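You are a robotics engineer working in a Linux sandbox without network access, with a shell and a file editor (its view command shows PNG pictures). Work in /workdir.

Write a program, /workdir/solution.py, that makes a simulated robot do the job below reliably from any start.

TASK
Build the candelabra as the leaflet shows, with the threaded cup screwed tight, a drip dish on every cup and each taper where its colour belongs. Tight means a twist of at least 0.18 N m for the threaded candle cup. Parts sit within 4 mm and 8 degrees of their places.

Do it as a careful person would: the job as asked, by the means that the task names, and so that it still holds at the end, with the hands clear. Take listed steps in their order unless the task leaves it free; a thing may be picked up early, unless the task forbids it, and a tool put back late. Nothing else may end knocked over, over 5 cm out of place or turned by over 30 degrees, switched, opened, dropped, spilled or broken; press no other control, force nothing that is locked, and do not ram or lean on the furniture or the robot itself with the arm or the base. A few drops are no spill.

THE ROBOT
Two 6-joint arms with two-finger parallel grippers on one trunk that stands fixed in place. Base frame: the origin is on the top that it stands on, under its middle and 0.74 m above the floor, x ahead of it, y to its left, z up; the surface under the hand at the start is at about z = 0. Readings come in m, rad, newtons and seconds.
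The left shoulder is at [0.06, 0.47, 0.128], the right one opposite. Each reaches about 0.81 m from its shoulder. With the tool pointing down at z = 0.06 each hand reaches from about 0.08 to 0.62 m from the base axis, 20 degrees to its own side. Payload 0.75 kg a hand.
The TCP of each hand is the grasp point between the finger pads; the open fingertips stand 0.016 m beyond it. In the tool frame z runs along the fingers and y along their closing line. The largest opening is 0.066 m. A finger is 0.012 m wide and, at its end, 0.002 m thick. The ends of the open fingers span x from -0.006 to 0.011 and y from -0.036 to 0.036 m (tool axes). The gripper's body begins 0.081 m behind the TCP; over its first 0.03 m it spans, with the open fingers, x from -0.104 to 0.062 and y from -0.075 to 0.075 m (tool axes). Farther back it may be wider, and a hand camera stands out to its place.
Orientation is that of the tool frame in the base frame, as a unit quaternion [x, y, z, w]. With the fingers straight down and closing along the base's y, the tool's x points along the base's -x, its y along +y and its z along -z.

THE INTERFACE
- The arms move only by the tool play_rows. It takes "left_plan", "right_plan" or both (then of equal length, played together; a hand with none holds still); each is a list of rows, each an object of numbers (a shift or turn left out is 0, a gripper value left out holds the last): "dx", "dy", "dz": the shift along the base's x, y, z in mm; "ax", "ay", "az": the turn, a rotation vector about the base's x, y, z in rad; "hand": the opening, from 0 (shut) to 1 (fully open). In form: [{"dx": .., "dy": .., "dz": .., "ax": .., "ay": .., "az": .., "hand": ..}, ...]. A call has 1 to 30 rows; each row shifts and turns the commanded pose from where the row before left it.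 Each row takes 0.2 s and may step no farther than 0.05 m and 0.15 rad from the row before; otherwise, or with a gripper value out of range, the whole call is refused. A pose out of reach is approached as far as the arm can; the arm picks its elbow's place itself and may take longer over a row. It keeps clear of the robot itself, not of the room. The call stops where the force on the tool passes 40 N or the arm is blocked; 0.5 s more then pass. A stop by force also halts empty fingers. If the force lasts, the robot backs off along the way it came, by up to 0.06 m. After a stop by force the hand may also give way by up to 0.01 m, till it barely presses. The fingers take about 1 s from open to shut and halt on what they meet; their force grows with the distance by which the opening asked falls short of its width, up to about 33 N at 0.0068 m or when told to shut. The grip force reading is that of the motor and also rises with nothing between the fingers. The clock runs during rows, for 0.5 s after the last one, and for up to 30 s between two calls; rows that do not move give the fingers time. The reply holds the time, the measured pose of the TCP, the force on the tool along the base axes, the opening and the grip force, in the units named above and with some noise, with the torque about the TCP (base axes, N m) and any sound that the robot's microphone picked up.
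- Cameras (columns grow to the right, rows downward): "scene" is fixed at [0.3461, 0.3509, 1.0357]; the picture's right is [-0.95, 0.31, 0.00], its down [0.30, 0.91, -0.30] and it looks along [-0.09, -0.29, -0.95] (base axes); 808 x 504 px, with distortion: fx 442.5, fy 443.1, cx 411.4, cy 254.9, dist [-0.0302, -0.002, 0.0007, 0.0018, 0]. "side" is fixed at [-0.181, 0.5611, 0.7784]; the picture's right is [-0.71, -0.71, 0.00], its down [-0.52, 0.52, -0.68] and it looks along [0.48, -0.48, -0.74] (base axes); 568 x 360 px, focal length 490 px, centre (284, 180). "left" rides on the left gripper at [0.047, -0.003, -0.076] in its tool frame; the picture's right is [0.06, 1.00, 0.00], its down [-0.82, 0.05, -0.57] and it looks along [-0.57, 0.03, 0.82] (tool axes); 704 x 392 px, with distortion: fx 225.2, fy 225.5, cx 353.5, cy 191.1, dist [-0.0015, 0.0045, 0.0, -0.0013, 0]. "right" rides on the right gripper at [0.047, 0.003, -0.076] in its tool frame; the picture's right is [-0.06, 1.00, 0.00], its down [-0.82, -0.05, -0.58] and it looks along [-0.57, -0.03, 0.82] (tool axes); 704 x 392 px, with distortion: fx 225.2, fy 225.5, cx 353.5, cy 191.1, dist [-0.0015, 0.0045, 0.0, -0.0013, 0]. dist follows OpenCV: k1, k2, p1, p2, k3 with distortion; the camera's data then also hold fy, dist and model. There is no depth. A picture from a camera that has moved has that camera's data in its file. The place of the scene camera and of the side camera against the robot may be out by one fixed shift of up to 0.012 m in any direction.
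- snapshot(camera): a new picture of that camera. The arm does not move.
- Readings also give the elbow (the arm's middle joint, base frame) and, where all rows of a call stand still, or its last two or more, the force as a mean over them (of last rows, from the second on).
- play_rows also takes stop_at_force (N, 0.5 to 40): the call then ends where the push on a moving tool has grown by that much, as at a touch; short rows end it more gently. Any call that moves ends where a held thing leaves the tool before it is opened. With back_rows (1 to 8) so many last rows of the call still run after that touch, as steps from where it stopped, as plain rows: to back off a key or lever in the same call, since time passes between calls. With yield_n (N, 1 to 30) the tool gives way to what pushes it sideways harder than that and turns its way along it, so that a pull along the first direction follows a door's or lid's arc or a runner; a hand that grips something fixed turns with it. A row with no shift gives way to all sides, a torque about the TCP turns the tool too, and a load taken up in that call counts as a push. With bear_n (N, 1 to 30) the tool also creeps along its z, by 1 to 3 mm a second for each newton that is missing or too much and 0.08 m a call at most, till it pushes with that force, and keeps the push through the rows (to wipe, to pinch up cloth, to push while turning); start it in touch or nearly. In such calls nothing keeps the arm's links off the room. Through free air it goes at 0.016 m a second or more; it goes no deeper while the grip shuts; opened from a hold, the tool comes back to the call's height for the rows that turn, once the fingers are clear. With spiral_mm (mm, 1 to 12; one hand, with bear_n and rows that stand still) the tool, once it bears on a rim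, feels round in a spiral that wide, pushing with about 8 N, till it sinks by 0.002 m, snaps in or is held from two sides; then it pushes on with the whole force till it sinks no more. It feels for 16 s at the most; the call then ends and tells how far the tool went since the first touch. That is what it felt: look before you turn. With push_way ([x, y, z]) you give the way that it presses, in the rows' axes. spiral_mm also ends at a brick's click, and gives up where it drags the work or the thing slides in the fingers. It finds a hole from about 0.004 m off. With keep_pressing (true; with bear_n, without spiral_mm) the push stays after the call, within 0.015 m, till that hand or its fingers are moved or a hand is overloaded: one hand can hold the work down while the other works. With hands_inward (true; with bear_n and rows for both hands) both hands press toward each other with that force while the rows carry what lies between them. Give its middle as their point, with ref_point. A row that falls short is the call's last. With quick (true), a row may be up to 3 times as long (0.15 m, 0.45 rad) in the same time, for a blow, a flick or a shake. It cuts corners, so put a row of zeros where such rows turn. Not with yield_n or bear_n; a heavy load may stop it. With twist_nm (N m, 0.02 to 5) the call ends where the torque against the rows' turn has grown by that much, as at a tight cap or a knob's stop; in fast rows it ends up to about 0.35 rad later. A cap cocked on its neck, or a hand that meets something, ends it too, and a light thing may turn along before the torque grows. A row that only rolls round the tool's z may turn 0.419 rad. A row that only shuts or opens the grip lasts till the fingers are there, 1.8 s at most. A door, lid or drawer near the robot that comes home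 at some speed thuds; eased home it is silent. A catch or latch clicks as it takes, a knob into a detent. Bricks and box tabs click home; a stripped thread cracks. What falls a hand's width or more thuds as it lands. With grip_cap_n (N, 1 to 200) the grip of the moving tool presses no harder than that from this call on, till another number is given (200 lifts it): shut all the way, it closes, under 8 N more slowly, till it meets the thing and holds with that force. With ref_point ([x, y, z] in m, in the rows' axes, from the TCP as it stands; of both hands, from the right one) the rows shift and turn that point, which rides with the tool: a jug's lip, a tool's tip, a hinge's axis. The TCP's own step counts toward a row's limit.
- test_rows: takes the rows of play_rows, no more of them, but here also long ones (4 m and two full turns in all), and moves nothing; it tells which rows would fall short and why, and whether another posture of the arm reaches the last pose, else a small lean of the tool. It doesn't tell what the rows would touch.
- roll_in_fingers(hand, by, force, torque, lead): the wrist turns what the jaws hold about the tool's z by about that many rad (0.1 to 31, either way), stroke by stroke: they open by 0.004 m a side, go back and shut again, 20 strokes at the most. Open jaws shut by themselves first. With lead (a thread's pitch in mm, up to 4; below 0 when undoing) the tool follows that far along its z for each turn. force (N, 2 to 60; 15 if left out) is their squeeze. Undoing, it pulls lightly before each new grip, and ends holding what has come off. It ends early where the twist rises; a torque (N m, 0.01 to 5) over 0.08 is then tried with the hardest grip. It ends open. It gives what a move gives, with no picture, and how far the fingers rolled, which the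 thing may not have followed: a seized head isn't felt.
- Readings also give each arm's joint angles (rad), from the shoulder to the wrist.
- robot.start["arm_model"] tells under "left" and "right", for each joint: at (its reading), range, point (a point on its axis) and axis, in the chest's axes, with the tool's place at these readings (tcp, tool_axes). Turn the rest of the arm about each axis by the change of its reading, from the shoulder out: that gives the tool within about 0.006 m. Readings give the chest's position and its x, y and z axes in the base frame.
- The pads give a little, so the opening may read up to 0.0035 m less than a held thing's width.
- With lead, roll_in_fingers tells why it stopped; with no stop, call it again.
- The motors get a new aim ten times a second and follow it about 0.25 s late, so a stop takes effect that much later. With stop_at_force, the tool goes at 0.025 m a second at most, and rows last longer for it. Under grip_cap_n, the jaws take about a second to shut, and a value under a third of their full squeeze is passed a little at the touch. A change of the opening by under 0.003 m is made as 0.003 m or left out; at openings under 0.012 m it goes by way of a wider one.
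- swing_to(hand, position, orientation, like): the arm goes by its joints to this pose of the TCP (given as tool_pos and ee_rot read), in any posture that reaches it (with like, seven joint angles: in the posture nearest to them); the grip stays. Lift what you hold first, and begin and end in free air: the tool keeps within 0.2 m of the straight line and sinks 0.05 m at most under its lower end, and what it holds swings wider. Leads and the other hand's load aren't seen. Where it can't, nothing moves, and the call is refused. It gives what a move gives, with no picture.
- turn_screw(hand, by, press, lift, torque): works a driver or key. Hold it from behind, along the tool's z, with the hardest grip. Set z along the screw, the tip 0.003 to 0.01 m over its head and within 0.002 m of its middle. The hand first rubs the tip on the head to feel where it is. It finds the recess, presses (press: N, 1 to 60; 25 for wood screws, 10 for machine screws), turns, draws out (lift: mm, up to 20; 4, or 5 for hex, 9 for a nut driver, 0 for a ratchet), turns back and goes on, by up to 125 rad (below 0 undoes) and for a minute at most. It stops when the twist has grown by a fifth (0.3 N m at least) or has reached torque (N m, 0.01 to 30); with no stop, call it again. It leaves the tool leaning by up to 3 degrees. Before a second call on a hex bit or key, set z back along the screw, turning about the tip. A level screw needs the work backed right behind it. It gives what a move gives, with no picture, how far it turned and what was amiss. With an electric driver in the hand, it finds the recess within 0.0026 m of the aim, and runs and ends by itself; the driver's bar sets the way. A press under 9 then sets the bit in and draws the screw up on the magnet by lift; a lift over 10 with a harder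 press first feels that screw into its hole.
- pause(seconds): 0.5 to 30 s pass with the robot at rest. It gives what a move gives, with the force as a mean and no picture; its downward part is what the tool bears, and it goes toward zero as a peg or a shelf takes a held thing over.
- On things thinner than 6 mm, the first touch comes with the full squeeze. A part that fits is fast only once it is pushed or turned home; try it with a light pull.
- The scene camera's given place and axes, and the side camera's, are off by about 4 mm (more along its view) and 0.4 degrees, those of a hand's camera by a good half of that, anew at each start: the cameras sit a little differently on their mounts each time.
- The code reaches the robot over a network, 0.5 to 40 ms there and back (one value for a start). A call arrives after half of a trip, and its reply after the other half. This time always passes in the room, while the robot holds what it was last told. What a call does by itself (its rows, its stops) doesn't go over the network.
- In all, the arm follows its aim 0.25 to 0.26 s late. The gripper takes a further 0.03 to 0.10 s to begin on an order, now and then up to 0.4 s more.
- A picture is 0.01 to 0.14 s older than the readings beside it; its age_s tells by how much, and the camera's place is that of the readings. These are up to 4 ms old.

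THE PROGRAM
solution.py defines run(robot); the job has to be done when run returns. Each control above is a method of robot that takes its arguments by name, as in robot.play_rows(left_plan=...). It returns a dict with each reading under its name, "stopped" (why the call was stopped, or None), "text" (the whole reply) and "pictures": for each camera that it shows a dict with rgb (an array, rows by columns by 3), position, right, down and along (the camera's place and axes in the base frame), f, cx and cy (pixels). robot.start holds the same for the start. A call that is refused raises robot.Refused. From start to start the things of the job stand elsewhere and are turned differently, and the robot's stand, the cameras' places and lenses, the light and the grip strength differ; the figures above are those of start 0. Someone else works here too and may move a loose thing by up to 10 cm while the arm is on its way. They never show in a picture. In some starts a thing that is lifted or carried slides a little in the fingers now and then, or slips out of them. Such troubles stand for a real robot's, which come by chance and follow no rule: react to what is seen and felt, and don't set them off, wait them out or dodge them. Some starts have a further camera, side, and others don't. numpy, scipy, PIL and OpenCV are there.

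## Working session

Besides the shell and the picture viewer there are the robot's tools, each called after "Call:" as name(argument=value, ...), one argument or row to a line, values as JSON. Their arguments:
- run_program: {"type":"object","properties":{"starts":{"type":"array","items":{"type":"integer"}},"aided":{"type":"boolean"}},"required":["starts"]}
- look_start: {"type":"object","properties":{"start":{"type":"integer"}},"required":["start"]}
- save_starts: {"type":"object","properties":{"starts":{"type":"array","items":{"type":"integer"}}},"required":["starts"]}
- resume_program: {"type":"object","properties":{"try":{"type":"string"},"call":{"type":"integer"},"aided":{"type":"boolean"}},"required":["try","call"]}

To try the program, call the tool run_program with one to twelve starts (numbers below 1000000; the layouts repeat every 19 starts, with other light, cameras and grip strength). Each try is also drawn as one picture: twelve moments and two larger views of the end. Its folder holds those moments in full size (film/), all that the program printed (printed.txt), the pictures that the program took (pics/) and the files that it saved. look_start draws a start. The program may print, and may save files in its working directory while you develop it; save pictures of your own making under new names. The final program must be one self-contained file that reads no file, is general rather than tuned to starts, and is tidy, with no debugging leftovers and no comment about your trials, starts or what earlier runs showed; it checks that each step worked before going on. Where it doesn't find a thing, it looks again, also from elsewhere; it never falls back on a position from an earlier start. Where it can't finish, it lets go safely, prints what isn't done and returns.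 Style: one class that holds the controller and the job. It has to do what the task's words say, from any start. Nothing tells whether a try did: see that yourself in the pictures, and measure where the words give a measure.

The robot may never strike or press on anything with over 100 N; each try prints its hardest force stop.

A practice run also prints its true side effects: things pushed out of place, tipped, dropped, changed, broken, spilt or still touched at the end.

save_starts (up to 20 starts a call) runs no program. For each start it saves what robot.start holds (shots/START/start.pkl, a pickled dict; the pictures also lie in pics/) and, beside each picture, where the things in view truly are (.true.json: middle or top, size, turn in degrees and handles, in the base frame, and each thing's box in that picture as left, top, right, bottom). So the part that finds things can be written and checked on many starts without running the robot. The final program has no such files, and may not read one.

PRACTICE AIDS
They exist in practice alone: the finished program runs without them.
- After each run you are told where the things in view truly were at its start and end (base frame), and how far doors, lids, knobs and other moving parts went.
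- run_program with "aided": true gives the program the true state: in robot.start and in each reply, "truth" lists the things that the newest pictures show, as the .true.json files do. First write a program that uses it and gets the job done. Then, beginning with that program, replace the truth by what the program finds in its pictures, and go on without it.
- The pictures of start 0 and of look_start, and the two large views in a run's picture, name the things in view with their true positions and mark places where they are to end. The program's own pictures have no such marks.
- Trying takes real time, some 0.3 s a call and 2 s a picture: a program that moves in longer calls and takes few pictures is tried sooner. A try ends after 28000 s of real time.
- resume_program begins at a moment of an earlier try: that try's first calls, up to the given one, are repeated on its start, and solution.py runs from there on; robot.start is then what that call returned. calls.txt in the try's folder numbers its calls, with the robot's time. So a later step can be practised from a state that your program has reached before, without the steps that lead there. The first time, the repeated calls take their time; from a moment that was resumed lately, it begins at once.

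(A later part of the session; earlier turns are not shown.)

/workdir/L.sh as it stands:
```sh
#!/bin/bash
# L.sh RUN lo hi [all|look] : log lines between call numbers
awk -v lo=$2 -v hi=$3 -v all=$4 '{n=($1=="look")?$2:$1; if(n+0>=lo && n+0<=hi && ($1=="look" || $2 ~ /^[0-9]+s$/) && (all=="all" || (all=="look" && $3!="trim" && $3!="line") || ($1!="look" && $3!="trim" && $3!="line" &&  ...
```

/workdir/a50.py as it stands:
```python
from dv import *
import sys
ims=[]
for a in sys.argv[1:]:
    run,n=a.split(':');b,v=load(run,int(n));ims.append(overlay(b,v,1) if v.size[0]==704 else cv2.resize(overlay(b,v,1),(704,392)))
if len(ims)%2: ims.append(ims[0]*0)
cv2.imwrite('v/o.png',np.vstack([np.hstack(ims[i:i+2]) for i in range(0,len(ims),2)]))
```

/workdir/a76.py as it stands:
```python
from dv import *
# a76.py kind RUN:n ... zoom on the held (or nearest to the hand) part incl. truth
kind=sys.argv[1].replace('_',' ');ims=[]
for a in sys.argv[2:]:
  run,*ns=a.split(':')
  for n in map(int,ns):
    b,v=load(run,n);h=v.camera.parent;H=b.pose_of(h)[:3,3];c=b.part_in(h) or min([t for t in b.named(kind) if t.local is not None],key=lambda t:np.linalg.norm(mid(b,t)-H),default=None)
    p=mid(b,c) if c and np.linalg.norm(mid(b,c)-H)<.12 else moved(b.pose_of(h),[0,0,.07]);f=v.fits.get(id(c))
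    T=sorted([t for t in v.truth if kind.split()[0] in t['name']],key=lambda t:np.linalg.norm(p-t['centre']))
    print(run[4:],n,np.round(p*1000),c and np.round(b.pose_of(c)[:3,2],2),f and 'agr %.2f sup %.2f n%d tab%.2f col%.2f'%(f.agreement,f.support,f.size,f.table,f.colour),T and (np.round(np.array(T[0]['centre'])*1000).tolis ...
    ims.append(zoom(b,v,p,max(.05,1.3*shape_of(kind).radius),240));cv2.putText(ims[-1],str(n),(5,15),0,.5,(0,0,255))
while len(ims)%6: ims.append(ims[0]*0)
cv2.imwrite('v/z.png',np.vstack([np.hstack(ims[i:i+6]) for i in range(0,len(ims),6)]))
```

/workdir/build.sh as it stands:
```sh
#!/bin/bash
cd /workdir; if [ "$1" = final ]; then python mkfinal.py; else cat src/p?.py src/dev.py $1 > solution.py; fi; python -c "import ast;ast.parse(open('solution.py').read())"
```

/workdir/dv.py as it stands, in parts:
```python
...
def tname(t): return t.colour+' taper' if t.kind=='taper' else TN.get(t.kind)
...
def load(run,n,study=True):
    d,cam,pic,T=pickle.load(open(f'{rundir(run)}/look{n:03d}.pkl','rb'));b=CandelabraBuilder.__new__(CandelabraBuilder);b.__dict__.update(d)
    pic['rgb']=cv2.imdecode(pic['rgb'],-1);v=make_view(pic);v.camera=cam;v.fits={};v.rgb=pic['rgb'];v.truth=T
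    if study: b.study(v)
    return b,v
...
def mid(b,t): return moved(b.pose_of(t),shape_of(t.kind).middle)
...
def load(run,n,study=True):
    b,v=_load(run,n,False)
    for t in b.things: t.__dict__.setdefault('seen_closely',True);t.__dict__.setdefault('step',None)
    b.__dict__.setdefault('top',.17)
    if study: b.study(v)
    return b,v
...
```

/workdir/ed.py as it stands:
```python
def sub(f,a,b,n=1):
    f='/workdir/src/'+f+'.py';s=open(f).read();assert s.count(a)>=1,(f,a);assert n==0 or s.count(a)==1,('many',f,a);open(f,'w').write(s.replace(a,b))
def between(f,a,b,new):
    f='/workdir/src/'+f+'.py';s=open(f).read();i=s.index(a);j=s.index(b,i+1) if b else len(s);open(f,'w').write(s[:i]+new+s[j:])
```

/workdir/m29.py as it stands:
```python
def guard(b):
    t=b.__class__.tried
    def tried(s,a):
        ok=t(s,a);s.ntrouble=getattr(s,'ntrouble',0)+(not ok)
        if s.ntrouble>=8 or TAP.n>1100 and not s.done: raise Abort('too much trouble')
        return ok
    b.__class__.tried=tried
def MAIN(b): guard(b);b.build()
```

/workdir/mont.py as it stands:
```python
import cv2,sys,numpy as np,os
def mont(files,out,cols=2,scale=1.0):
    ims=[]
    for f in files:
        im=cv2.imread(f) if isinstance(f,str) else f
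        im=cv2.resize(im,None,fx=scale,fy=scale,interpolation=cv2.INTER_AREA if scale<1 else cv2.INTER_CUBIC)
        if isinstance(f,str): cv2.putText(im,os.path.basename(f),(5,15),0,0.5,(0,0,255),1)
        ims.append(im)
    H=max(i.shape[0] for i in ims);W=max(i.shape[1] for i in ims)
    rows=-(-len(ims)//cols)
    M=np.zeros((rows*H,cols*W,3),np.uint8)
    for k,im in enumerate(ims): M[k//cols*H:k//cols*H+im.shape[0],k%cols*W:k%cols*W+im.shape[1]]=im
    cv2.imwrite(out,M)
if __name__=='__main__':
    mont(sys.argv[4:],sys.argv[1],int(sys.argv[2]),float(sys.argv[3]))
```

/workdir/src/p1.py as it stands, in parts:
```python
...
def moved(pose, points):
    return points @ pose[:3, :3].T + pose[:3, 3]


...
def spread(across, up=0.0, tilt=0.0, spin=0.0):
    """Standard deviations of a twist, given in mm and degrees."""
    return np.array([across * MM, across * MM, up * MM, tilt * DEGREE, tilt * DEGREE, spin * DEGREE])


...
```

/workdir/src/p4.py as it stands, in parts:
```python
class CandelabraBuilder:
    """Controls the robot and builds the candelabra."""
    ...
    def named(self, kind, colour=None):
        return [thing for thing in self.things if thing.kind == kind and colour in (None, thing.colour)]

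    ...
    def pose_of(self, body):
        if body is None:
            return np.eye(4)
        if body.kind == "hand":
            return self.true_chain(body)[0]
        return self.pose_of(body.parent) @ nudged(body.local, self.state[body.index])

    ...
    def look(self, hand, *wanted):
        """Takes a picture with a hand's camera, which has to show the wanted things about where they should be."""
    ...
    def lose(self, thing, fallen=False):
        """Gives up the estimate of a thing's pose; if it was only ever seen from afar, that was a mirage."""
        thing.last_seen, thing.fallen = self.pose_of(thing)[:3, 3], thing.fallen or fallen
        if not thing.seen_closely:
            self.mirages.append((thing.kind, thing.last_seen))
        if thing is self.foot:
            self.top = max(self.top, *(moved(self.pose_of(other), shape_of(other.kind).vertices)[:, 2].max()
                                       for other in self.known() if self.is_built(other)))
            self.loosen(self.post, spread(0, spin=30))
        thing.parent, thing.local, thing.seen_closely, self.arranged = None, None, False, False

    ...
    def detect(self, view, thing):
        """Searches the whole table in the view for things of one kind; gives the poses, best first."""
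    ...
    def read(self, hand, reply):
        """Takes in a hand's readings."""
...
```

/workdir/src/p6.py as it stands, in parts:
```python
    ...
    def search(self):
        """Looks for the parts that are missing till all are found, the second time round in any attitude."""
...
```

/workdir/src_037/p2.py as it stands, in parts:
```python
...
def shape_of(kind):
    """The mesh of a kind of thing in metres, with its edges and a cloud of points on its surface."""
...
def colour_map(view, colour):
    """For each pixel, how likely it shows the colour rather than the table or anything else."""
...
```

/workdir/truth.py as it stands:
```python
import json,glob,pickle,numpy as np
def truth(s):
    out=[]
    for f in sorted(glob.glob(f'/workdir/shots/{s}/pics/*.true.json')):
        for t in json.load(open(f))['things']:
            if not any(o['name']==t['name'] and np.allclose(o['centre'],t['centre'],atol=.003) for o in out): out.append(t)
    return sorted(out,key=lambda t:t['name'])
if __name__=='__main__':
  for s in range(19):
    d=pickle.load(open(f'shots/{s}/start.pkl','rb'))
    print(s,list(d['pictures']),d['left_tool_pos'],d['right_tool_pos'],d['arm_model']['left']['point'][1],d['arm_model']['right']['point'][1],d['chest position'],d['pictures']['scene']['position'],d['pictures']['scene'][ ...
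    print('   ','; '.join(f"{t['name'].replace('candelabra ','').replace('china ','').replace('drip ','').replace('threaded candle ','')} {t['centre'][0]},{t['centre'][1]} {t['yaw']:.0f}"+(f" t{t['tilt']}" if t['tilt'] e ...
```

View /workdir/v/o.png

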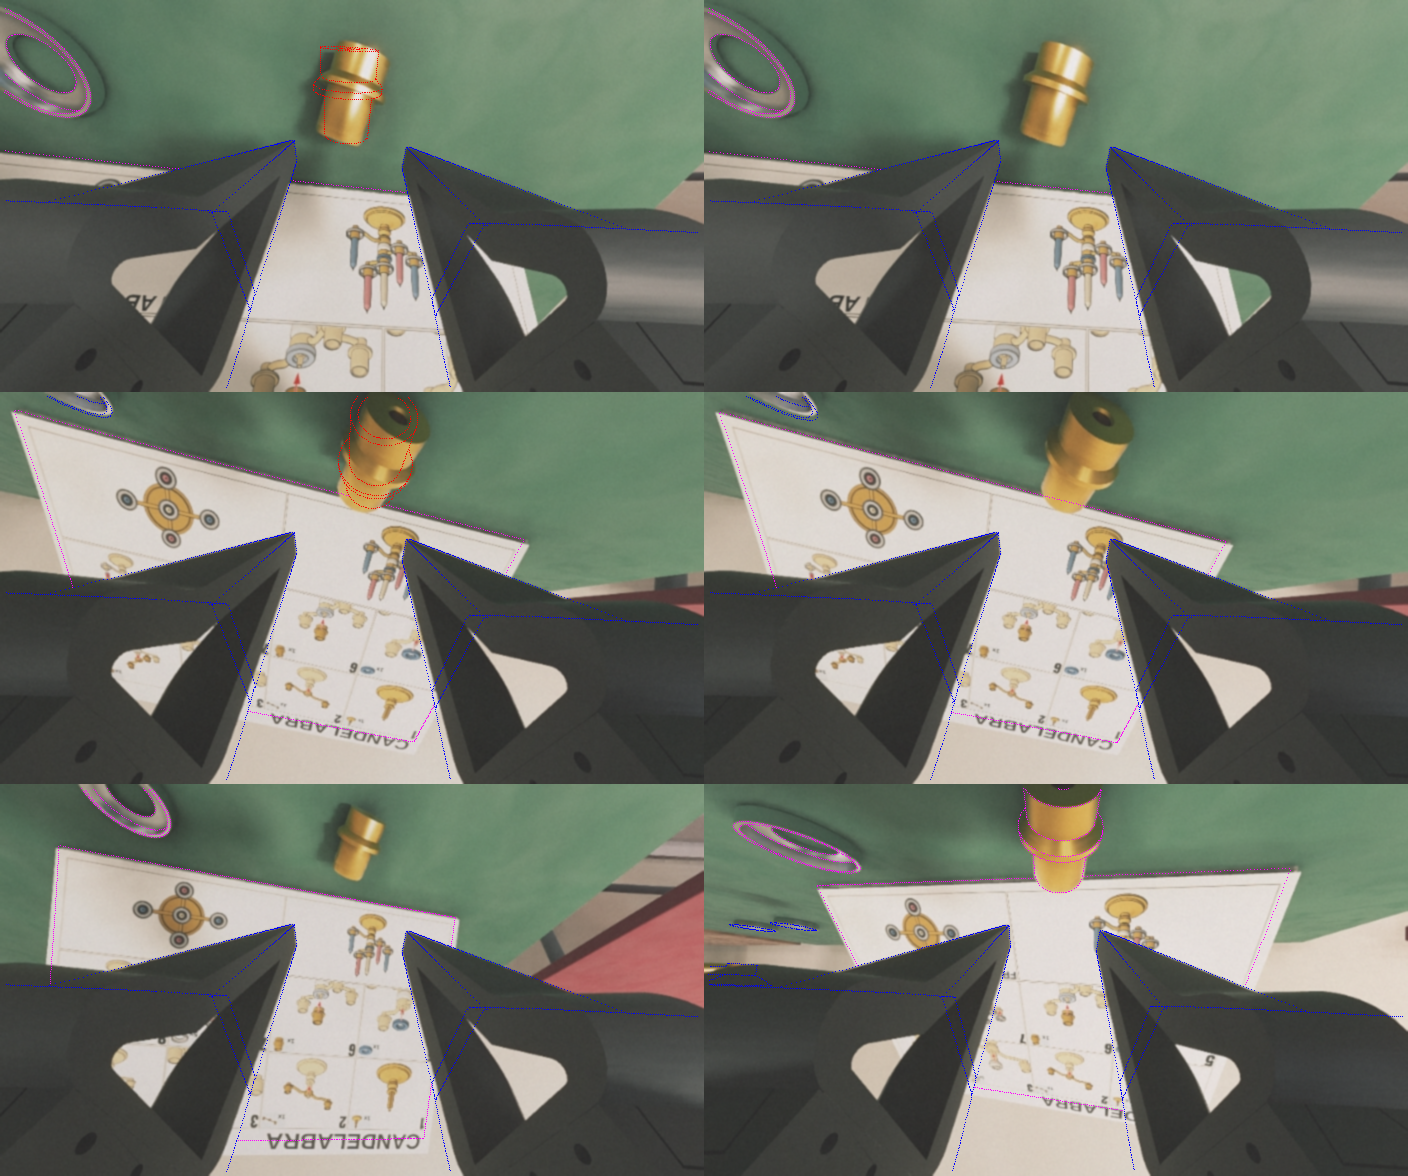

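```bash
cd /workdir && cat > b3.py <<'E'
from dv import *
kind=sys.argv[1];ims=[]
for a in sys.argv[2:]:
  run,*ns=a.split(':')
  for n in map(int,ns):
    b,v=load(run,n);c=b.named(kind)[0];T=[t for t in v.truth if t['name']==tname(c)]
    print(run,n,v.camera.kind,'true',T and (np.round(np.array(T[0]['centre'])*1000),T[0].get('tilt'),T[0].get('yaw',T[0].get('turn'))),'est',c.local is not None and (np.round(mid(b,c)*1000),b.pose_of(c)[:3,2]))
    c.local=None
    for sc,f,P in b.detect(v,c)[:3]: print('    sc %.2f agr %.2f sup %.2f col %.2f n%d'%(sc,f.agreement,f.support,f.colour,f.size),np.round(moved(P,shape_of(kind).middle)*1000),P[:3,2],round(np.degrees(np.arctan2(P[1,2],P[0,2]))))
    ims.append(cv2.resize(np.uint8(colour_map(v,c.colour)*255),(704,392)))
while len(ims)%2: ims.append(ims[0]*0)
cv2.imwrite('v/c.png',np.vstack([np.hstack(ims[i:i+2]) for i in range(0,len(ims),2)]))
E
python b3.py cup 037_start51:209:210:223:233:285:293
```

```text
037_start51 209 left true (array([416., 480.,  20.]), 72, -74.0) est (array([418., 474.,  19.]), array([ 1.  , -0.07,  0.01]))
    sc 0.49 agr 0.37 sup 0.18 col 0.53 n174 [418. 477.  21.] [ 0.89 -0.46  0.07] -27
    sc 0.46 agr 0.27 sup 0.08 col 0.53 n157 [417. 476.  18.] [-0.94  0.34 -0.03] 160
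    sc 0.40 agr 0.27 sup 0.12 col 0.47 n168 [433. 473.  17.] [-0.99  0.12 -0.04] 173
037_start51 210 left true (array([416., 480.,  20.]), 72, -74.0) est False
    sc 0.50 agr 0.38 sup 0.19 col 0.53 n181 [418. 477.  21.] [ 0.89 -0.45  0.07] -27
    sc 0.49 agr 0.39 sup 0.17 col 0.55 n181 [417. 477.  18.] [-0.94  0.35 -0.03] 159
    sc 0.38 agr 0.33 sup 0.16 col 0.43 n186 [410. 479.  16.] [-0.93  0.35 -0.14] 159
037_start51 223 left true (array([416., 480.,  20.]), 72, -74.0) est False
    sc 0.38 agr 0.30 sup 0.08 col 0.56 n166 [440. 472.  15.] [ 0.95 -0.28 -0.12] -16
    sc 0.38 agr 0.29 sup 0.08 col 0.47 n227 [414. 478.  18.] [-0.95  0.31 -0.04] 162
    sc 0.36 agr 0.25 sup 0.11 col 0.45 n201 [434. 475.  19.] [-0.94  0.34  0.07] 160
037_start51 233 left true (array([416., 480.,  20.]), 72, -74.0) est False
    sc 0.43 agr 0.48 sup 0.26 col 0.49 n108 [441. 480.  16.] [-0.32 -0.94 -0.13] -109
    sc 0.46 agr 0.38 sup 0.22 col 0.48 n136 [413. 477.  22.] [ 0.95 -0.3   0.08] -18
    sc 0.51 agr 0.22 sup 0.08 col 0.56 n131 [419. 476.  21.] [-0.94  0.33  0.05] 161
037_start51 285 left true (array([416., 480.,  20.]), 72, -74.0) est False
    sc 0.54 agr 0.59 sup 0.20 col 0.52 n128 [420. 476.  18.] [-0.89  0.35 -0.29] 158
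    sc 0.49 agr 0.51 sup 0.27 col 0.52 n132 [414. 477.  22.] [ 0.95 -0.31  0.11] -18
    sc 0.56 agr 0.30 sup 0.14 col 0.63 n145 [422. 475.  20.] [-0.93  0.27  0.24] 164
037_start51 293 left true (array([416., 480.,  20.]), 72, -74.0) est (array([418., 476.,  20.]), array([ 0.9 , -0.34,  0.29]))
    sc 0.51 agr 0.55 sup 0.29 col 0.54 n174 [411. 478.  17.] [-0.9   0.33 -0.3 ] 160
    sc 0.46 agr 0.36 sup 0.11 col 0.54 n211 [413. 477.  18.] [-0.92  0.38  0.01] 158
    sc 0.44 agr 0.36 sup 0.12 col 0.60 n206 [409. 479.  18.] [-0.92  0.38  0.12] 157
```

View /workdir/v/c.png

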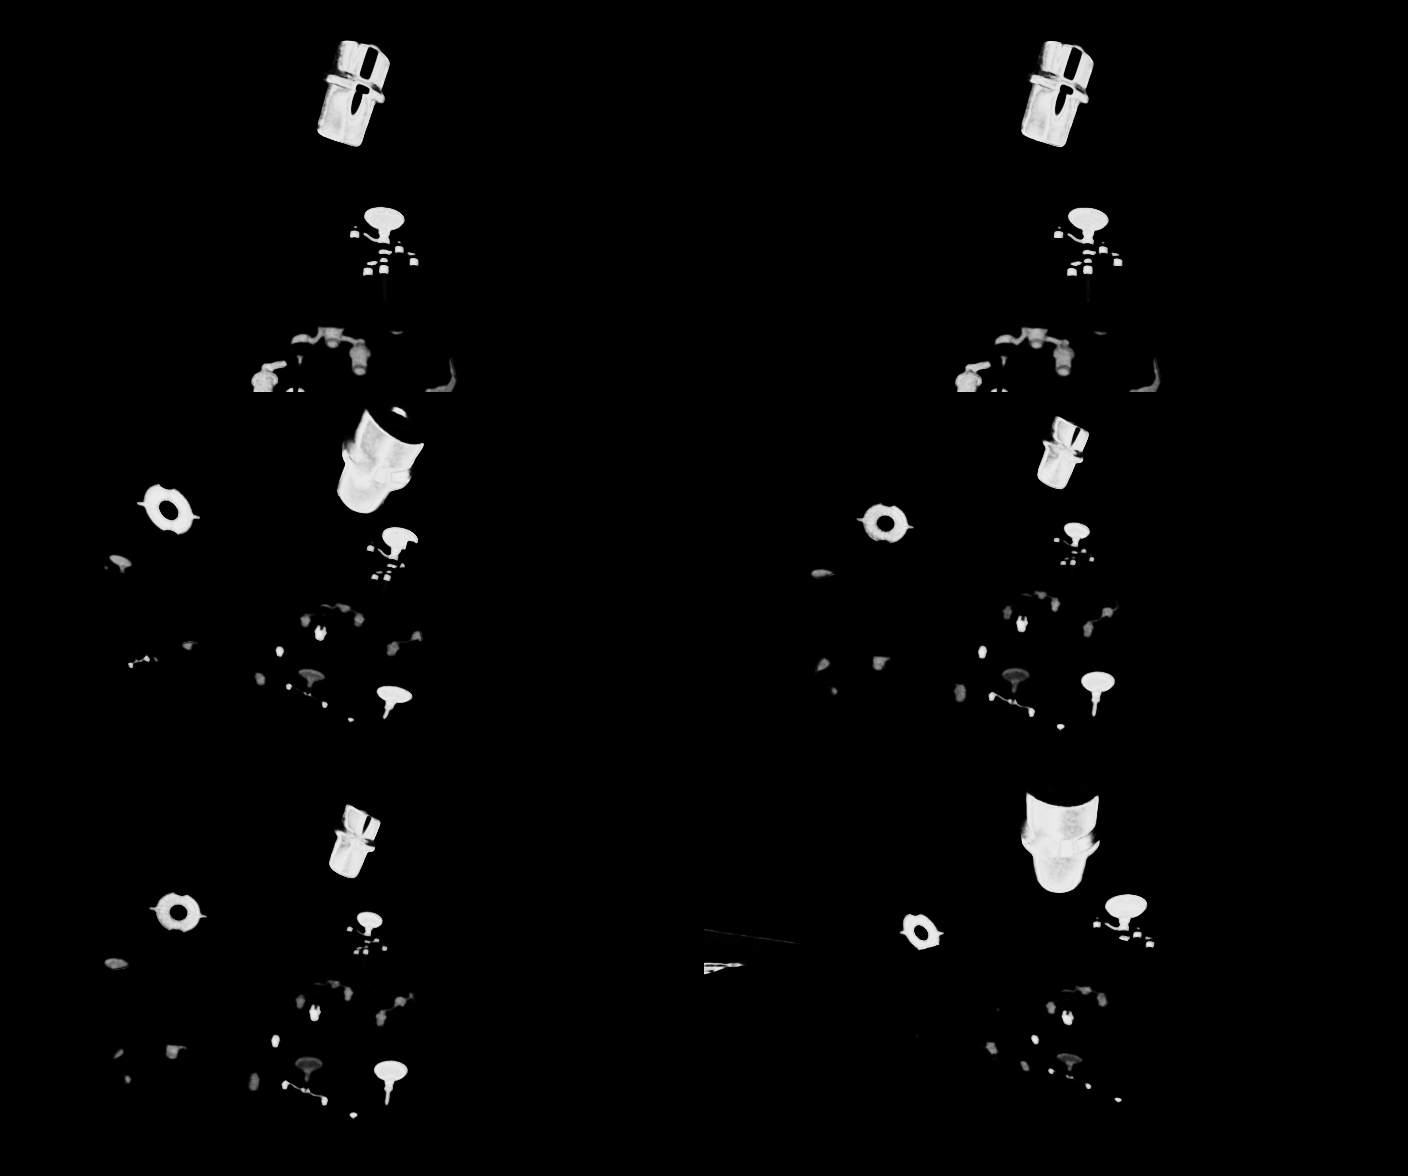

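```bash
cd /workdir && cat > b4.py <<'E'
import pickle,glob,collections,sys,re
sys.argv=['x']
from dv import *
C=collections.defaultdict(collections.Counter)
for d in sorted(glob.glob('runs/03[2-47]_*')):
    try: calls=pickle.load(open(d+'/calls.pkl','rb'))
    except Exception: continue
    seen=set()
    for n,name,kw,r in calls:
        if name!='snapshot' or kw['camera']!='scene': continue
        for t in r.get('truth') or []:
            if t['centre'][2]<.035 and t.get('tilt',0)>8: seen.add((t['name'],t['tilt'],round(t['centre'][2]*1000)))
    for nm,ti,z in seen: C[nm][(ti,z)]+=1
for k,c in C.items(): print(k,sorted(c.items()))
E
python b4.py; ./L.sh 037_start42 166 190 look | cut -c1-170; ./L.sh 037_start39 362 440 look | cut -c1-170 | grep -v down
```

```text
threaded candle cup [((72, 20), 1), ((90, 19), 48)]
 look 167 left: lea+97 foo+92 lon+77 sho+70 bea+100 col+83 tap+87 tap+90 tap+73 tap+98 tap+87 rac+78 dis+62 dis+60 dis+82 pos+81
167 288s left [0.679, -0.51, 0.422]
167 288s CHK
 look 168 scene: foo!85 cup!39 tap!100 tap!76 tap!93 tap!100 tap!100 dis!88 dis!80 dis!77 dis!84 dis!78
168 288s leg cup left 2 1.72 44.35
 look 171 left: lea+77 cup+65
 look 174 left: lea+63 cup+62
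174 300s TROUBLE the cup has moved
174 300s CHK
 look 179 scene: foo!85 cup!16 tap!100 tap!76 tap!93 tap!100 tap!100 dis!88 dis!80 dis!76 dis!77 dis!77
179 311s leg cup left 2 2.07 31.14
 look 182 left: foo!100 cup+86
182 318s TROUBLE the cup has moved
182 318s CHK
 look 185 scene: foo!87 cup!30 tap!100 tap!76 tap!93 tap!100 tap!100 dis!88 dis!80 dis!76 dis!75 dis!77
185 325s leg cup left 2 2.33 45.13
 look 189 left: cup+60
 look 362 right: lea!52 foo+87 lon+76 sho+73 cup+84 bea+91 col+93 tap+99 dis+78 dis+69 dis!42
362 602s left [-0.241, -0.235, -0.284]
362 602s CHK
 look 363 scene: foo!94 tap!100 tap!93 tap!53 tap!100 dis!89 dis!88 dis!6
363 602s leg dish right 1 4.52 39.69
 look 366 right: lea!47 foo+59 lon+79 sho+57 cup!42 bea+58 col!38 tap!10 tap+57 tap!45 rac+59 dis+86 dis!28 MISSING dish
366 609s TROUBLE the dish isn't where it was
366 609s CHK
 look 367 right: lea!49 foo+72 lon+76 sho!55 cup+56 bea+61 col!39 tap!10 tap+56 tap!46 rac+59 dis+83 MISSING dish
 look 373 left: tap+98 tap+100 tap+86 tap+88 rac+98 dis+70
 look 377 scene: foo!90 tap!100 tap!93 tap!50 tap!75 dis!91 dis!89 dis!87
377 638s prospect [0.33, 0.085] 0.00 0.00 51.55
377 638s CHK
 look 378 scene: foo!93 tap!100 tap!93 tap!50 tap!88 dis!89 dis!91 dis!89
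378 638s leg dish left 1 5.08 40.05
 look 382 left: foo+72 tap+83 tap+79 tap+90 tap+78 tap+85 rac+75 dis+100 dis!58
 look 385 left: foo!50 tap+92 tap+55 tap+95 tap+86 tap+78 rac+70 dis+98
387 658s grip dish 53.30
 look 389 left: foo+68 tap+85 tap+83 tap+92 tap+74 tap+84 dis+67 dis+61
 look 392 left: foo+88 lon+68 sho+75 cup+79 bea+97 col+88 tap+100 tap+87 tap+85 tap+97 tap+96 rac+64 dis+74 dis+81
 look 394 left: foo+89 lon+78 sho+77 cup+89 bea+94 col+83 tap+100 tap+88 tap+88 tap+95 tap+93 rac+57 dis+79 dis+82 dis+92
 look 398 left: foo+86 lon+72 sho+63 bea+91 col+83 tap+100 tap+90 tap+96 tap+98 tap+92 rac+80 dis+79 dis+82
 look 403 left: foo+85 lon+77 sho+70 cup+100 bea+92 col+87 tap+100 tap+94 tap+93 tap+98 tap+95 rac+64 dis+79 dis+82
 look 405 left: foo+85 lon+78 sho+69 cup+65 bea+90 col+80 tap+100 tap+91 tap+100 tap+97 tap+90 rac+80 dis+81 dis+81
412 688s lowered 0 [0.5 -0.2 -1.5 | 0.7 1.0 -0.3]
 look 413 left: foo+90 lon+74 sho+82 bea+93 col!53 tap+100 tap+88 tap+100 tap+99 tap+96 rac+67 dis+85 dis+82
413 688s looked 0 [0.7 -0.2 -0.8 | 0.5 1.1 -0.2]
 look 416 left: lon+67 sho+65 cup+76 bea+91 col+86 tap+94 tap+96 tap+98 tap+96 tap+93 rac+86 dis+97 dis+86 dis+60 dis!85
416 692s left [0.689, -0.299, -0.396]
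416 692s CHK
 look 417 scene: foo!80 tap!100 tap!93 tap!50 tap!81 dis!89 dis!83
417 692s leg dish right 2 2.64 14.58
 look 424 right: foo+78 lon+66 sho+56 bea+58 tap+97 tap+84 tap+79 tap+69 rac+65 dis!41 MISSING dish
424 713s TROUBLE the dish isn't where it was
424 713s CHK
 look 425 right: foo+78 lon+63 sho!54 bea+56 tap+78 tap+82 tap+78 tap+79 rac+64
 look 429 scene: foo!94 tap!93 tap!88 tap!50 tap!87 dis!19 dis!81 MISSING dish
 look 433 left: MISSING dish
 look 437 scene: lea+100 foo+90 lon+89 sho+79 cup!38 tap+100 tap+87 tap+57 tap+87 rac+64 dis+67 dis+55 dis+66 dis+76
437 742s prospect [0.329, 0.084] 0.00 0.00 44.42
437 742s CHK
 look 438 scene: foo!93 tap!100 tap!88 tap!50 tap!93 dis!93 dis!81
438 742s leg dish right 2 1.84 15.00
```

```bash
cd /workdir && python - <<'E'
from ed import *
between('p1',"""# The tilts (degrees) at which a thing comes to rest""","""# How a part is held""",'''# The tilts (degrees) at which a thing rests: as it is laid out or pushed about, and further ones after a fall.
RESTS = {"long arm": (0,), "short arm": (0,), "bead": (0,), "cup": (90, 73, 102), "dish": (0,), "taper": (0,)}

''') if 0 else None
E
grep -n "RESTS\|rests_of" src/p?.py; python a76.py cup 037_start42:171:174:182:189:191:193; python b3.py cup 037_start42:171:174:182:189; python a50.py 037_start39:366 037_start39:424 037_start39:425 037_start39:433
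```

```text
src/p1.py:70:RESTS = {"long arm": (0, 102, 85, 180), "short arm": (0, 102, 85, 180), "bead": (0, 90), "cup": (90, 0, 77, 103, 180),
src/p3.py:8:def rests_of(kind, fallen):
src/p3.py:13:    for tilt in RESTS.get(kind, (0,))[:None if fallen else 1]:
src/p4.py:315:        for rests in rests_of(thing.kind, thing.fallen):
src/p5.py:313:            poses += self.stands(part.kind, max(RESTS[part.kind][:2]), spots) if poses[0][2, 2] < 0.9 else []
src/p6.py:412:        for tilt in (0, *RESTS.get(part.kind, ())):
start42 171 [392. 295.  19.] [-1.    0.02  0.01] agr 0.65 sup 0.33 n222 tab0.00 col0.55 ([395.0, 295.0, 19.0], 90) gap 47.4
start42 174 [392. 295.  19.] [-1.    0.01  0.01] agr 0.07 sup 0.03 n202 tab0.84 col0.00 ([402.0, 353.0, 19.0], 90) gap 47.4
start42 182 [397. 354.  17.] [-0.99 -0.14 -0.  ] agr 0.86 sup 0.52 n145 tab0.00 col0.46 ([402.0, 353.0, 19.0], 90) gap 47.4
start42 189 [397. 353.  17.] [-0.99 -0.14 -0.  ] agr 0.60 sup 0.44 n138 tab0.00 col0.69 ([402.0, 353.0, 19.0], 90) gap 47.4
start42 191 [397. 353.  18.] [-0.99 -0.14 -0.  ] agr 0.80 sup 0.49 n199 tab0.01 col0.42 ([402.0, 353.0, 19.0], 90) gap 47.4
037_start42 171 left true (array([395., 295.,  19.]), 90, 0.0) est (array([392., 295.,  19.]), array([-1.  ,  0.02,  0.01]))
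    sc 0.64 agr 0.69 sup 0.35 col 0.55 n216 [392. 295.  19.] [-1.    0.01  0.05] 179
    sc 0.42 agr 0.34 sup 0.13 col 0.33 n192 [390. 298.  21.] [ 0.99 -0.15  0.01] -9
    sc 0.42 agr 0.27 sup 0.11 col 0.48 n154 [418. 298.  13.] [ 0.99  0.15 -0.08] 9
037_start42 174 left true (array([402., 353.,  19.]), 90, 98.0) est (array([392., 295.,  19.]), array([-1.  ,  0.01,  0.01]))
    sc 0.60 agr 0.67 sup 0.23 col 0.49 n149 [400. 353.  17.] [-0.98 -0.19  0.04] -169
    sc 0.58 agr 0.44 sup 0.17 col 0.50 n145 [399. 357.  19.] [-0.94 -0.35 -0.02] -160
    sc 0.49 agr 0.49 sup 0.15 col 0.33 n81 [426. 364.  17.] [ 0.89  0.46 -0.04] 27
037_start42 182 left true (array([402., 353.,  19.]), 90, 98.0) est (array([397., 354.,  17.]), array([-0.99, -0.14, -0.  ]))
    sc 0.65 agr 0.59 sup 0.26 col 0.47 n147 [396. 354.  15.] [-0.99 -0.13 -0.09] -172
    sc 0.51 agr 0.50 sup 0.15 col 0.46 n125 [397. 357.  18.] [ 1.    0.05 -0.02] 3
    sc 0.49 agr 0.40 sup 0.11 col 0.41 n127 [399. 352.  19.] [0.94 0.34 0.01] 20
037_start42 189 left true (array([402., 353.,  19.]), 90, 98.0) est (array([397., 353.,  17.]), array([-0.99, -0.14, -0.  ]))
    sc 0.76 agr 0.45 sup 0.47 col 0.63 n140 [396. 353.  19.] [-0.99 -0.13  0.  ] -172
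    sc 0.62 agr 0.48 sup 0.28 col 0.59 n142 [397. 352.  17.] [-1.   -0.04 -0.05] -177
    sc 0.55 agr 0.52 sup 0.19 col 0.58 n143 [399. 354.  15.] [ 1.    0.04 -0.09] 2Traceback (most recent call last):
  File "/workdir/a76.py", line 7, in <module>
    b,v=load(run,n);h=v.camera.parent;H=b.pose_of(h)[:3,3];c=b.part_in(h) or min([t for t in b.named(kind) if t.local is not None],key=lambda t:np.linalg.norm(mid(b,t)-H),default=None)
        ~~~~^^^^^^^
  File "/workdir/dv.py", line 46, in load
    b,v=_load2(run,n,False)
        ~~~~~~^^^^^^^^^^^^^
  File "/workdir/dv.py", line 39, in load
    b,v=_load(run,n,False)
        ~~~~~^^^^^^^^^^^^^
  File "/workdir/dv.py", line 21, in load
    d,cam,pic,T=pickle.load(open(f'{rundir(run)}/look{n:03d}.pkl','rb'));b=CandelabraBuilder.__new__(CandelabraBuilder);b.__dict__.update(d)
                            ~~~~^^^^^^^^^^^^^^^^^^^^^^^^^^^^^^^^^^^^^^^
FileNotFoundError: [Errno 2] No such file or directory: '/workdir/runs/037_start42/look193.pkl'
```

View /workdir/v/z.png

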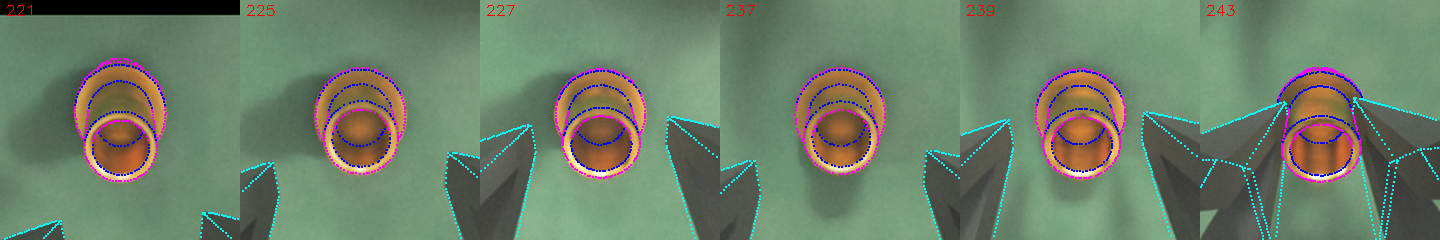

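View /workdir/v/o.png

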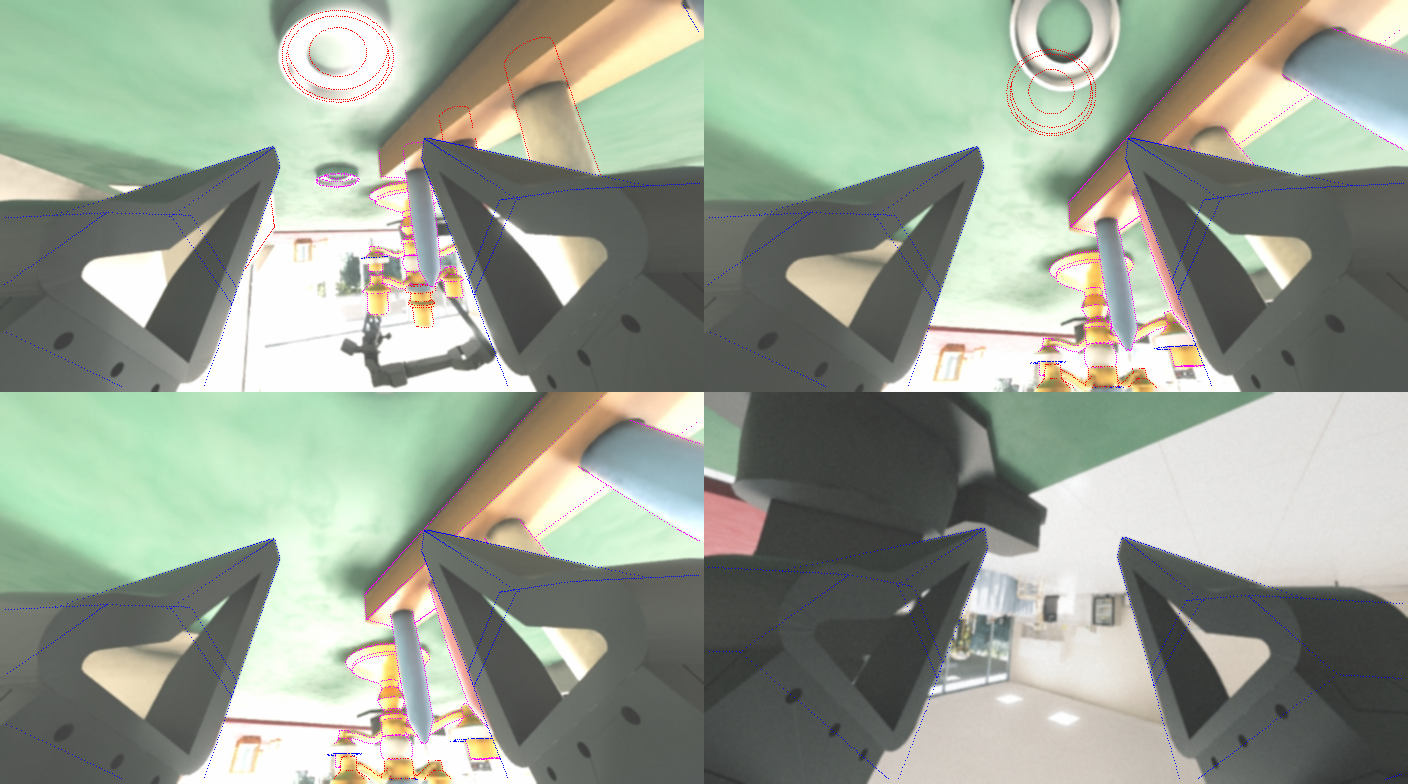

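```bash
cd /workdir && cat > b5.py <<'E'
from dv import *
# replay look() logic on first close looks at the lying cup, for tilt priors
import re
cases=[('037_start51',n) for n in(209,222,293)]
for d in sorted(glob.glob('runs/03[47]_*')):
    L=open(d+'/log.txt').read();m=re.search(r'leg cup.*?look (\d+) (left|right)',L,re.S)
    if m and '51' not in d: cases.append((d[5:],int(m.group(1))))
orig=CandelabraBuilder.resting_spread
for run,n in cases:
    out=[]
    for mode in (0,1):
        b,v=load(run,n,False);c=b.named('cup')[0];T=[t for t in v.truth if t['name']==tname(c)]
        if mode: b.resting_spread=lambda t,p,a,s:spread(a,3,10,s) if t.kind=='cup' and p[2,2]<.9 else orig(t,p,a,s)
        b.view_of=lambda cam:v
        try: b.look(v.camera.parent,c);f=v.fits[id(c)];o='agr %.2f tilt %3.0f z %2.0f'%(f.agreement,np.degrees(np.arccos(b.pose_of(c)[2,2])),mid(b,c)[2]*1000)
        except RuntimeError: o='LOST                '
        c.local=None;D=b.detect(v,c)
        o+=' | det sc %.2f agr %.2f tilt %3.0f'%(D[0][0],D[0][1].agreement,np.degrees(np.arccos(D[0][2][2,2]))) if D else ''
        if mode:
            b.resting_spread=orig;c.fallen=True;RESTS['cup']=(90,73,102);D=b.detect(v,c);o+=' || 3 rests sc %.2f agr %.2f tilt %3.0f'%(D[0][0],D[0][1].agreement,np.degrees(np.arccos(D[0][2][2,2]))) if D else ''
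        out.append(o)
    print(run,n,T and T[0]['tilt'],'   '.join(out),flush=True)
E
timeout 560 python b5.py
```

```text
037_start51 209 72 LOST                 | det sc 0.47 agr 0.36 tilt  90   LOST                 | det sc 0.47 agr 0.34 tilt  88 || 3 rests sc 0.69 agr 0.87 tilt  71
037_start51 222 72 LOST                 | det sc 0.45 agr 0.34 tilt  96   LOST                 | det sc 0.42 agr 0.28 tilt  83 || 3 rests sc 0.45 agr 0.34 tilt  96
037_start51 293 72 agr 0.74 tilt  73 z 20 | det sc 0.51 agr 0.41 tilt 102   agr 0.75 tilt  73 z 20 | det sc 0.50 agr 0.42 tilt 102 || 3 rests sc 0.50 agr 0.37 tilt 104
034_start11 174 90 agr 0.81 tilt  88 z 19 | det sc 0.59 agr 0.59 tilt  96   agr 0.81 tilt  88 z 19 | det sc 0.65 agr 0.48 tilt  99 || 3 rests sc 0.66 agr 0.66 tilt 101
034_start14 195 90 agr 0.66 tilt  91 z 19 | det sc 0.68 agr 0.69 tilt  91   agr 0.66 tilt  91 z 19 | det sc 0.71 agr 0.58 tilt  90 || 3 rests sc 0.68 agr 0.69 tilt  91
034_start15 230 90 agr 0.79 tilt  90 z 19 | det sc 0.65 agr 0.80 tilt  87   agr 0.79 tilt  90 z 19 | det sc 0.66 agr 0.80 tilt  87 || 3 rests sc 0.65 agr 0.80 tilt  87
034_start16 180 90 agr 0.76 tilt  90 z 19 | det sc 0.64 agr 0.75 tilt  88   agr 0.76 tilt  90 z 19 | det sc 0.67 agr 0.84 tilt  87 || 3 rests sc 0.64 agr 0.75 tilt  88
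034_start18 177 90 agr 0.68 tilt  90 z 19 | det sc 0.74 agr 0.65 tilt  90   agr 0.68 tilt  90 z 19 | det sc 0.66 agr 0.51 tilt  94 || 3 rests sc 0.74 agr 0.65 tilt  90
034_start2 178 90 agr 0.58 tilt  90 z 19 | det sc 0.58 agr 0.48 tilt  96   agr 0.58 tilt  90 z 19 | det sc 0.64 agr 0.67 tilt  88 || 3 rests sc 0.58 agr 0.48 tilt  96
034_start28 213 90 agr 0.69 tilt  89 z 19 | det sc 0.65 agr 0.77 tilt  88   agr 0.69 tilt  89 z 19 | det sc 0.63 agr 0.77 tilt  88 || 3 rests sc 0.65 agr 0.77 tilt  88
034_start34 216 90 agr 0.82 tilt  87 z 19 | det sc 0.61 agr 0.80 tilt  86   agr 0.82 tilt  87 z 19 | det sc 0.64 agr 0.83 tilt  89 || 3 rests sc 0.61 agr 0.80 tilt  86
034_start6 178 90 agr 0.76 tilt  90 z 19 | det sc 0.77 agr 0.78 tilt  90   agr 0.76 tilt  90 z 19 | det sc 0.75 agr 0.79 tilt  90 || 3 rests sc 0.77 agr 0.78 tilt  90
034_start7 240 90 agr 0.78 tilt  89 z 19 | det sc 0.73 agr 0.88 tilt  88   agr 0.78 tilt  89 z 19 | det sc 0.72 agr 0.90 tilt  87 || 3 rests sc 0.73 agr 0.88 tilt  88
034_start8 199 90 agr 0.83 tilt  88 z 19 | det sc 0.48 agr 0.54 tilt  92   agr 0.83 tilt  88 z 19 | det sc 0.48 agr 0.57 tilt  92 || 3 rests sc 0.48 agr 0.54 tilt  92
034_start9 229 90 agr 0.83 tilt  90 z 18 | det sc 0.66 agr 0.70 tilt  90   agr 0.83 tilt  90 z 18 | det sc 0.66 agr 0.75 tilt  90 || 3 rests sc 0.66 agr 0.70 tilt  90
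037_start38 171 90 agr 0.79 tilt  90 z 19 | det sc 0.68 agr 0.79 tilt  90   agr 0.79 tilt  90 z 19 | det sc 0.65 agr 0.64 tilt  96 || 3 rests sc 0.68 agr 0.79 tilt  90
037_start39 178 90 agr 0.93 tilt  90 z 19 | det sc 0.72 agr 0.93 tilt  90   agr 0.93 tilt  90 z 19 | det sc 0.72 agr 0.92 tilt  90 || 3 rests sc 0.72 agr 0.93 tilt  90
037_start40 180 90 agr 0.67 tilt  88 z 20 | det sc 0.55 agr 0.49 tilt  94   agr 0.67 tilt  88 z 20 | det sc 0.54 agr 0.59 tilt  94 || 3 rests sc 0.56 agr 0.59 tilt 108
037_start41 217 90 agr 0.79 tilt  88 z 19 | det sc 0.64 agr 0.75 tilt  89   agr 0.79 tilt  88 z 19 | det sc 0.60 agr 0.64 tilt  92 || 3 rests sc 0.64 agr 0.75 tilt  89
037_start42 171 90 agr 0.65 tilt  89 z 19 | det sc 0.64 agr 0.69 tilt  87   agr 0.65 tilt  89 z 19 | det sc 0.63 agr 0.52 tilt  93 || 3 rests sc 0.64 agr 0.69 tilt  87
037_start43 219 90 agr 0.82 tilt  89 z 19 | det sc 0.68 agr 0.75 tilt  87   agr 0.82 tilt  89 z 19 | det sc 0.68 agr 0.75 tilt  87 || 3 rests sc 0.68 agr 0.75 tilt  87
037_start47 236 90 agr 0.87 tilt  90 z 18 | det sc 0.63 agr 0.71 tilt  89   agr 0.87 tilt  90 z 18 | det sc 0.63 agr 0.73 tilt  89 || 3 rests sc 0.63 agr 0.71 tilt  89
037_start48 215 90 agr 0.73 tilt  89 z 19 | det sc 0.58 agr 0.65 tilt  91   agr 0.73 tilt  89 z 19 | det sc 0.61 agr 0.74 tilt  88 || 3 rests sc 0.58 agr 0.65 tilt  91
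037_start50 170 90 agr 0.72 tilt  89 z 19 | det sc 0.69 agr 0.75 tilt  89   agr 0.72 tilt  89 z 19 | det sc 0.71 agr 0.75 tilt  97 || 3 rests sc 0.69 agr 0.75 tilt  89
037_start53 219 90 agr 0.73 tilt  90 z 18 | det sc 0.64 agr 0.75 tilt  87   agr 0.73 tilt  90 z 18 | det sc 0.62 agr 0.69 tilt  89 || 3 rests sc 0.64 agr 0.75 tilt  87
037_start55 236 90 agr 0.83 tilt  89 z 19 | det sc 0.68 agr 0.86 tilt  88   agr 0.83 tilt  89 z 19 | det sc 0.67 agr 0.67 tilt  91 || 3 rests sc 0.68 agr 0.86 tilt  88
```

```bash
cd /workdir && python - <<'E'
from ed import *
sub('p1','"cup": (90, 0, 77, 103, 180)','"cup": (90, 0, 73, 102, 180)')
sub('p4',"""        thing.last_seen, thing.fallen = self.pose_of(thing)[:3, 3], thing.fallen or fallen
""","""        thing.last_seen = self.pose_of(thing)[:3, 3]
        thing.fallen |= fallen or thing.kind == "cup"  # the lying cup rocks over at the least push
""")
E
./build.sh m29.py; sed -i 's/c.local=None$/c.local=None;c.fallen=True/' b3.py; python b3.py cup 037_start51:210:213:216:223:226:229:230:233:237 | cut -c1-120 | grep -A1 ^037 | grep -v '^--'; ./L.sh 037_start43 88 158 all | grep -v "trim\|down" | cut -c1-150 | head -50
```

```text
037_start51 210 left true (array([416., 480.,  20.]), 72, -74.0) est False
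    sc 0.71 agr 0.86 sup 0.61 col 0.57 n153 [419. 475.  22.] [ 0.88 -0.34  0.32] -21
037_start51 213 left true (array([416., 480.,  20.]), 72, -74.0) est False
    sc 0.60 agr 0.52 sup 0.19 col 0.54 n101 [420. 476.  19.] [-0.91  0.35 -0.21] 159
037_start51 216 scene true (array([416., 480.,  20.]), 72, -74.0) est False
    sc 0.76 agr 0.50 sup 0.19 col 0.78 n36 [419. 477.  18.] [ 0.97 -0.05 -0.23] -3
037_start51 223 left true (array([416., 480.,  20.]), 72, -74.0) est False
    sc 0.38 agr 0.43 sup 0.10 col 0.43 n235 [418. 477.  18.] [-0.92  0.36 -0.18] 159
037_start51 226 left true (array([416., 480.,  20.]), 72, -74.0) est False
    sc 0.54 agr 0.54 sup 0.21 col 0.51 n126 [420. 475.  18.] [-0.89  0.36 -0.28] 158
037_start51 229 scene true (array([416., 480.,  20.]), 72, -74.0) est False
    sc 0.72 agr 0.61 sup 0.37 col 0.67 n38 [419. 473.  19.] [ 1.   -0.07  0.02] -4
037_start51 230 side true (array([416., 480.,  20.]), 72, -74.0) est False
    sc 0.89 agr 0.54 sup 0.29 col 0.79 n28 [423. 470.  22.] [-0.75  0.58  0.33] 142
037_start51 233 left true (array([416., 480.,  20.]), 72, -74.0) est False
    sc 0.53 agr 0.53 sup 0.21 col 0.51 n123 [420. 475.  18.] [-0.89  0.35 -0.28] 158
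037_start51 237 left true (array([416., 480.,  20.]), 72, -74.0) est False
 look 89 scene: foo!86 sho!90 cup!58 bea!83 col!64 tap!100 tap!100 tap!76 tap!77 tap!96 dis!88 dis!80 dis!86 dis!86 dis!82
89 190s prospect [0.311, 0.119] 0.00 0.00 79.51
89 190s CHK
 look 90 scene: foo!84 sho!90 cup!56 bea!83 col!64 tap!100 tap!100 tap!71 tap!77 tap!96 dis!85 dis!81 dis!86 dis!86 dis!82
90 190s leg bead right 1 3.34 45.97
 look 94 right: lea+98 foo+85 lon+78 sho+72 cup+56 bea+72 col!69 pos+65
 look 96 right: foo+55 lon+67 sho+83 cup!76 bea+82 pos!37
98 218s grip bead 37.60
 look 100 right: lea+99 foo+69 lon+70 sho!89 cup+65 bea+90 pos+59
 look 104 right: lea+91 lon+73 bea+82 pos+88
 look 106 right: lea+87 lon+85 bea+86 pos+96
106 232s line [-0.2 -0.5 -8.7 | 0.1 0.1 0.5]
 look 110 right: lea+87 lon+83 cup+55 bea+85 pos+96
110 237s line [-0.5 0.3 -0.5 | -0.3 -0.0 0.2]
112 239s lowered 0 [-0.3 1.5 -47.1 | -0.5 0.0 0.2]
 look 113 right: lea+86 lon+76 cup+95 bea+86 pos+98
113 239s looked 0 [-0.4 1.7 -47.3 | -0.4 -0.1 0.3]
 look 115 right: lea+84 lon+82 cup+95 bea+82 pos+94
115 241s line [-1.3 2.2 3.4 | 0.2 -0.3 0.4]
 look 119 right: lea+88 lon+79 cup+91 bea+83 pos+94
119 246s line [-0.2 -0.1 0.2 | -0.5 -0.0 0.3]
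121 248s lowered 1 [0.6 1.3 -48.4 | -0.6 0.1 0.3]
 look 122 right: lea+87 lon+81 cup+94 bea+86 pos+95
122 248s looked 1 [0.4 1.3 -48.6 | -0.7 0.1 0.2]
 look 124 right: lea+86 lon+76 cup+94 bea+85 pos+96
124 250s line [1.3 1.7 2.7 | -0.3 -0.1 0.1]
 look 129 right: lea+86 lon+79 cup+94 bea+88 pos+97
129 256s line [0.6 -0.2 -0.5 | -1.1 0.2 -0.0]
131 258s lowered 2 [-1.1 0.0 -50.1 | -1.6 0.4 0.2]
 look 132 right: lea+88 lon+84 cup+91 bea+86 pos+96
132 258s looked 2 [-1.2 0.2 -50.0 | -1.7 0.5 0.3]
 look 134 right: lea+85 lon+79 cup+94 bea+85 pos+96
134 260s line [-0.1 4.1 4.4 | -0.9 0.1 0.2]
 look 140 right: lea+89 lon+81 cup+93 bea+88 pos+94
140 268s line [0.1 0.6 1.0 | -1.8 0.5 0.0]
152 280s lowered 3 [0.1 0.2 -0.2 | -2.6 1.0 -0.2]
 look 153 right: lea+84 foo+89 lon+70 cup+61 bea+76 pos+97
153 280s looked 3 [-0.2 0.6 -0.8 | -2.2 0.5 0.0]
 look 156 right: lea+82 lon+84 cup+92 bea+87 pos+92
156 283s left [0.125, 0.405, 0.308]
156 283s CHK
 look 158 scene: foo!75 sho!90 cup!38 col!66 tap!92 tap!95 tap!71 tap!77 tap!96 dis!69 dis!78 dis!86 dis!82 dis!85
158 285s leg short arm left 1 2.46 26.97
```

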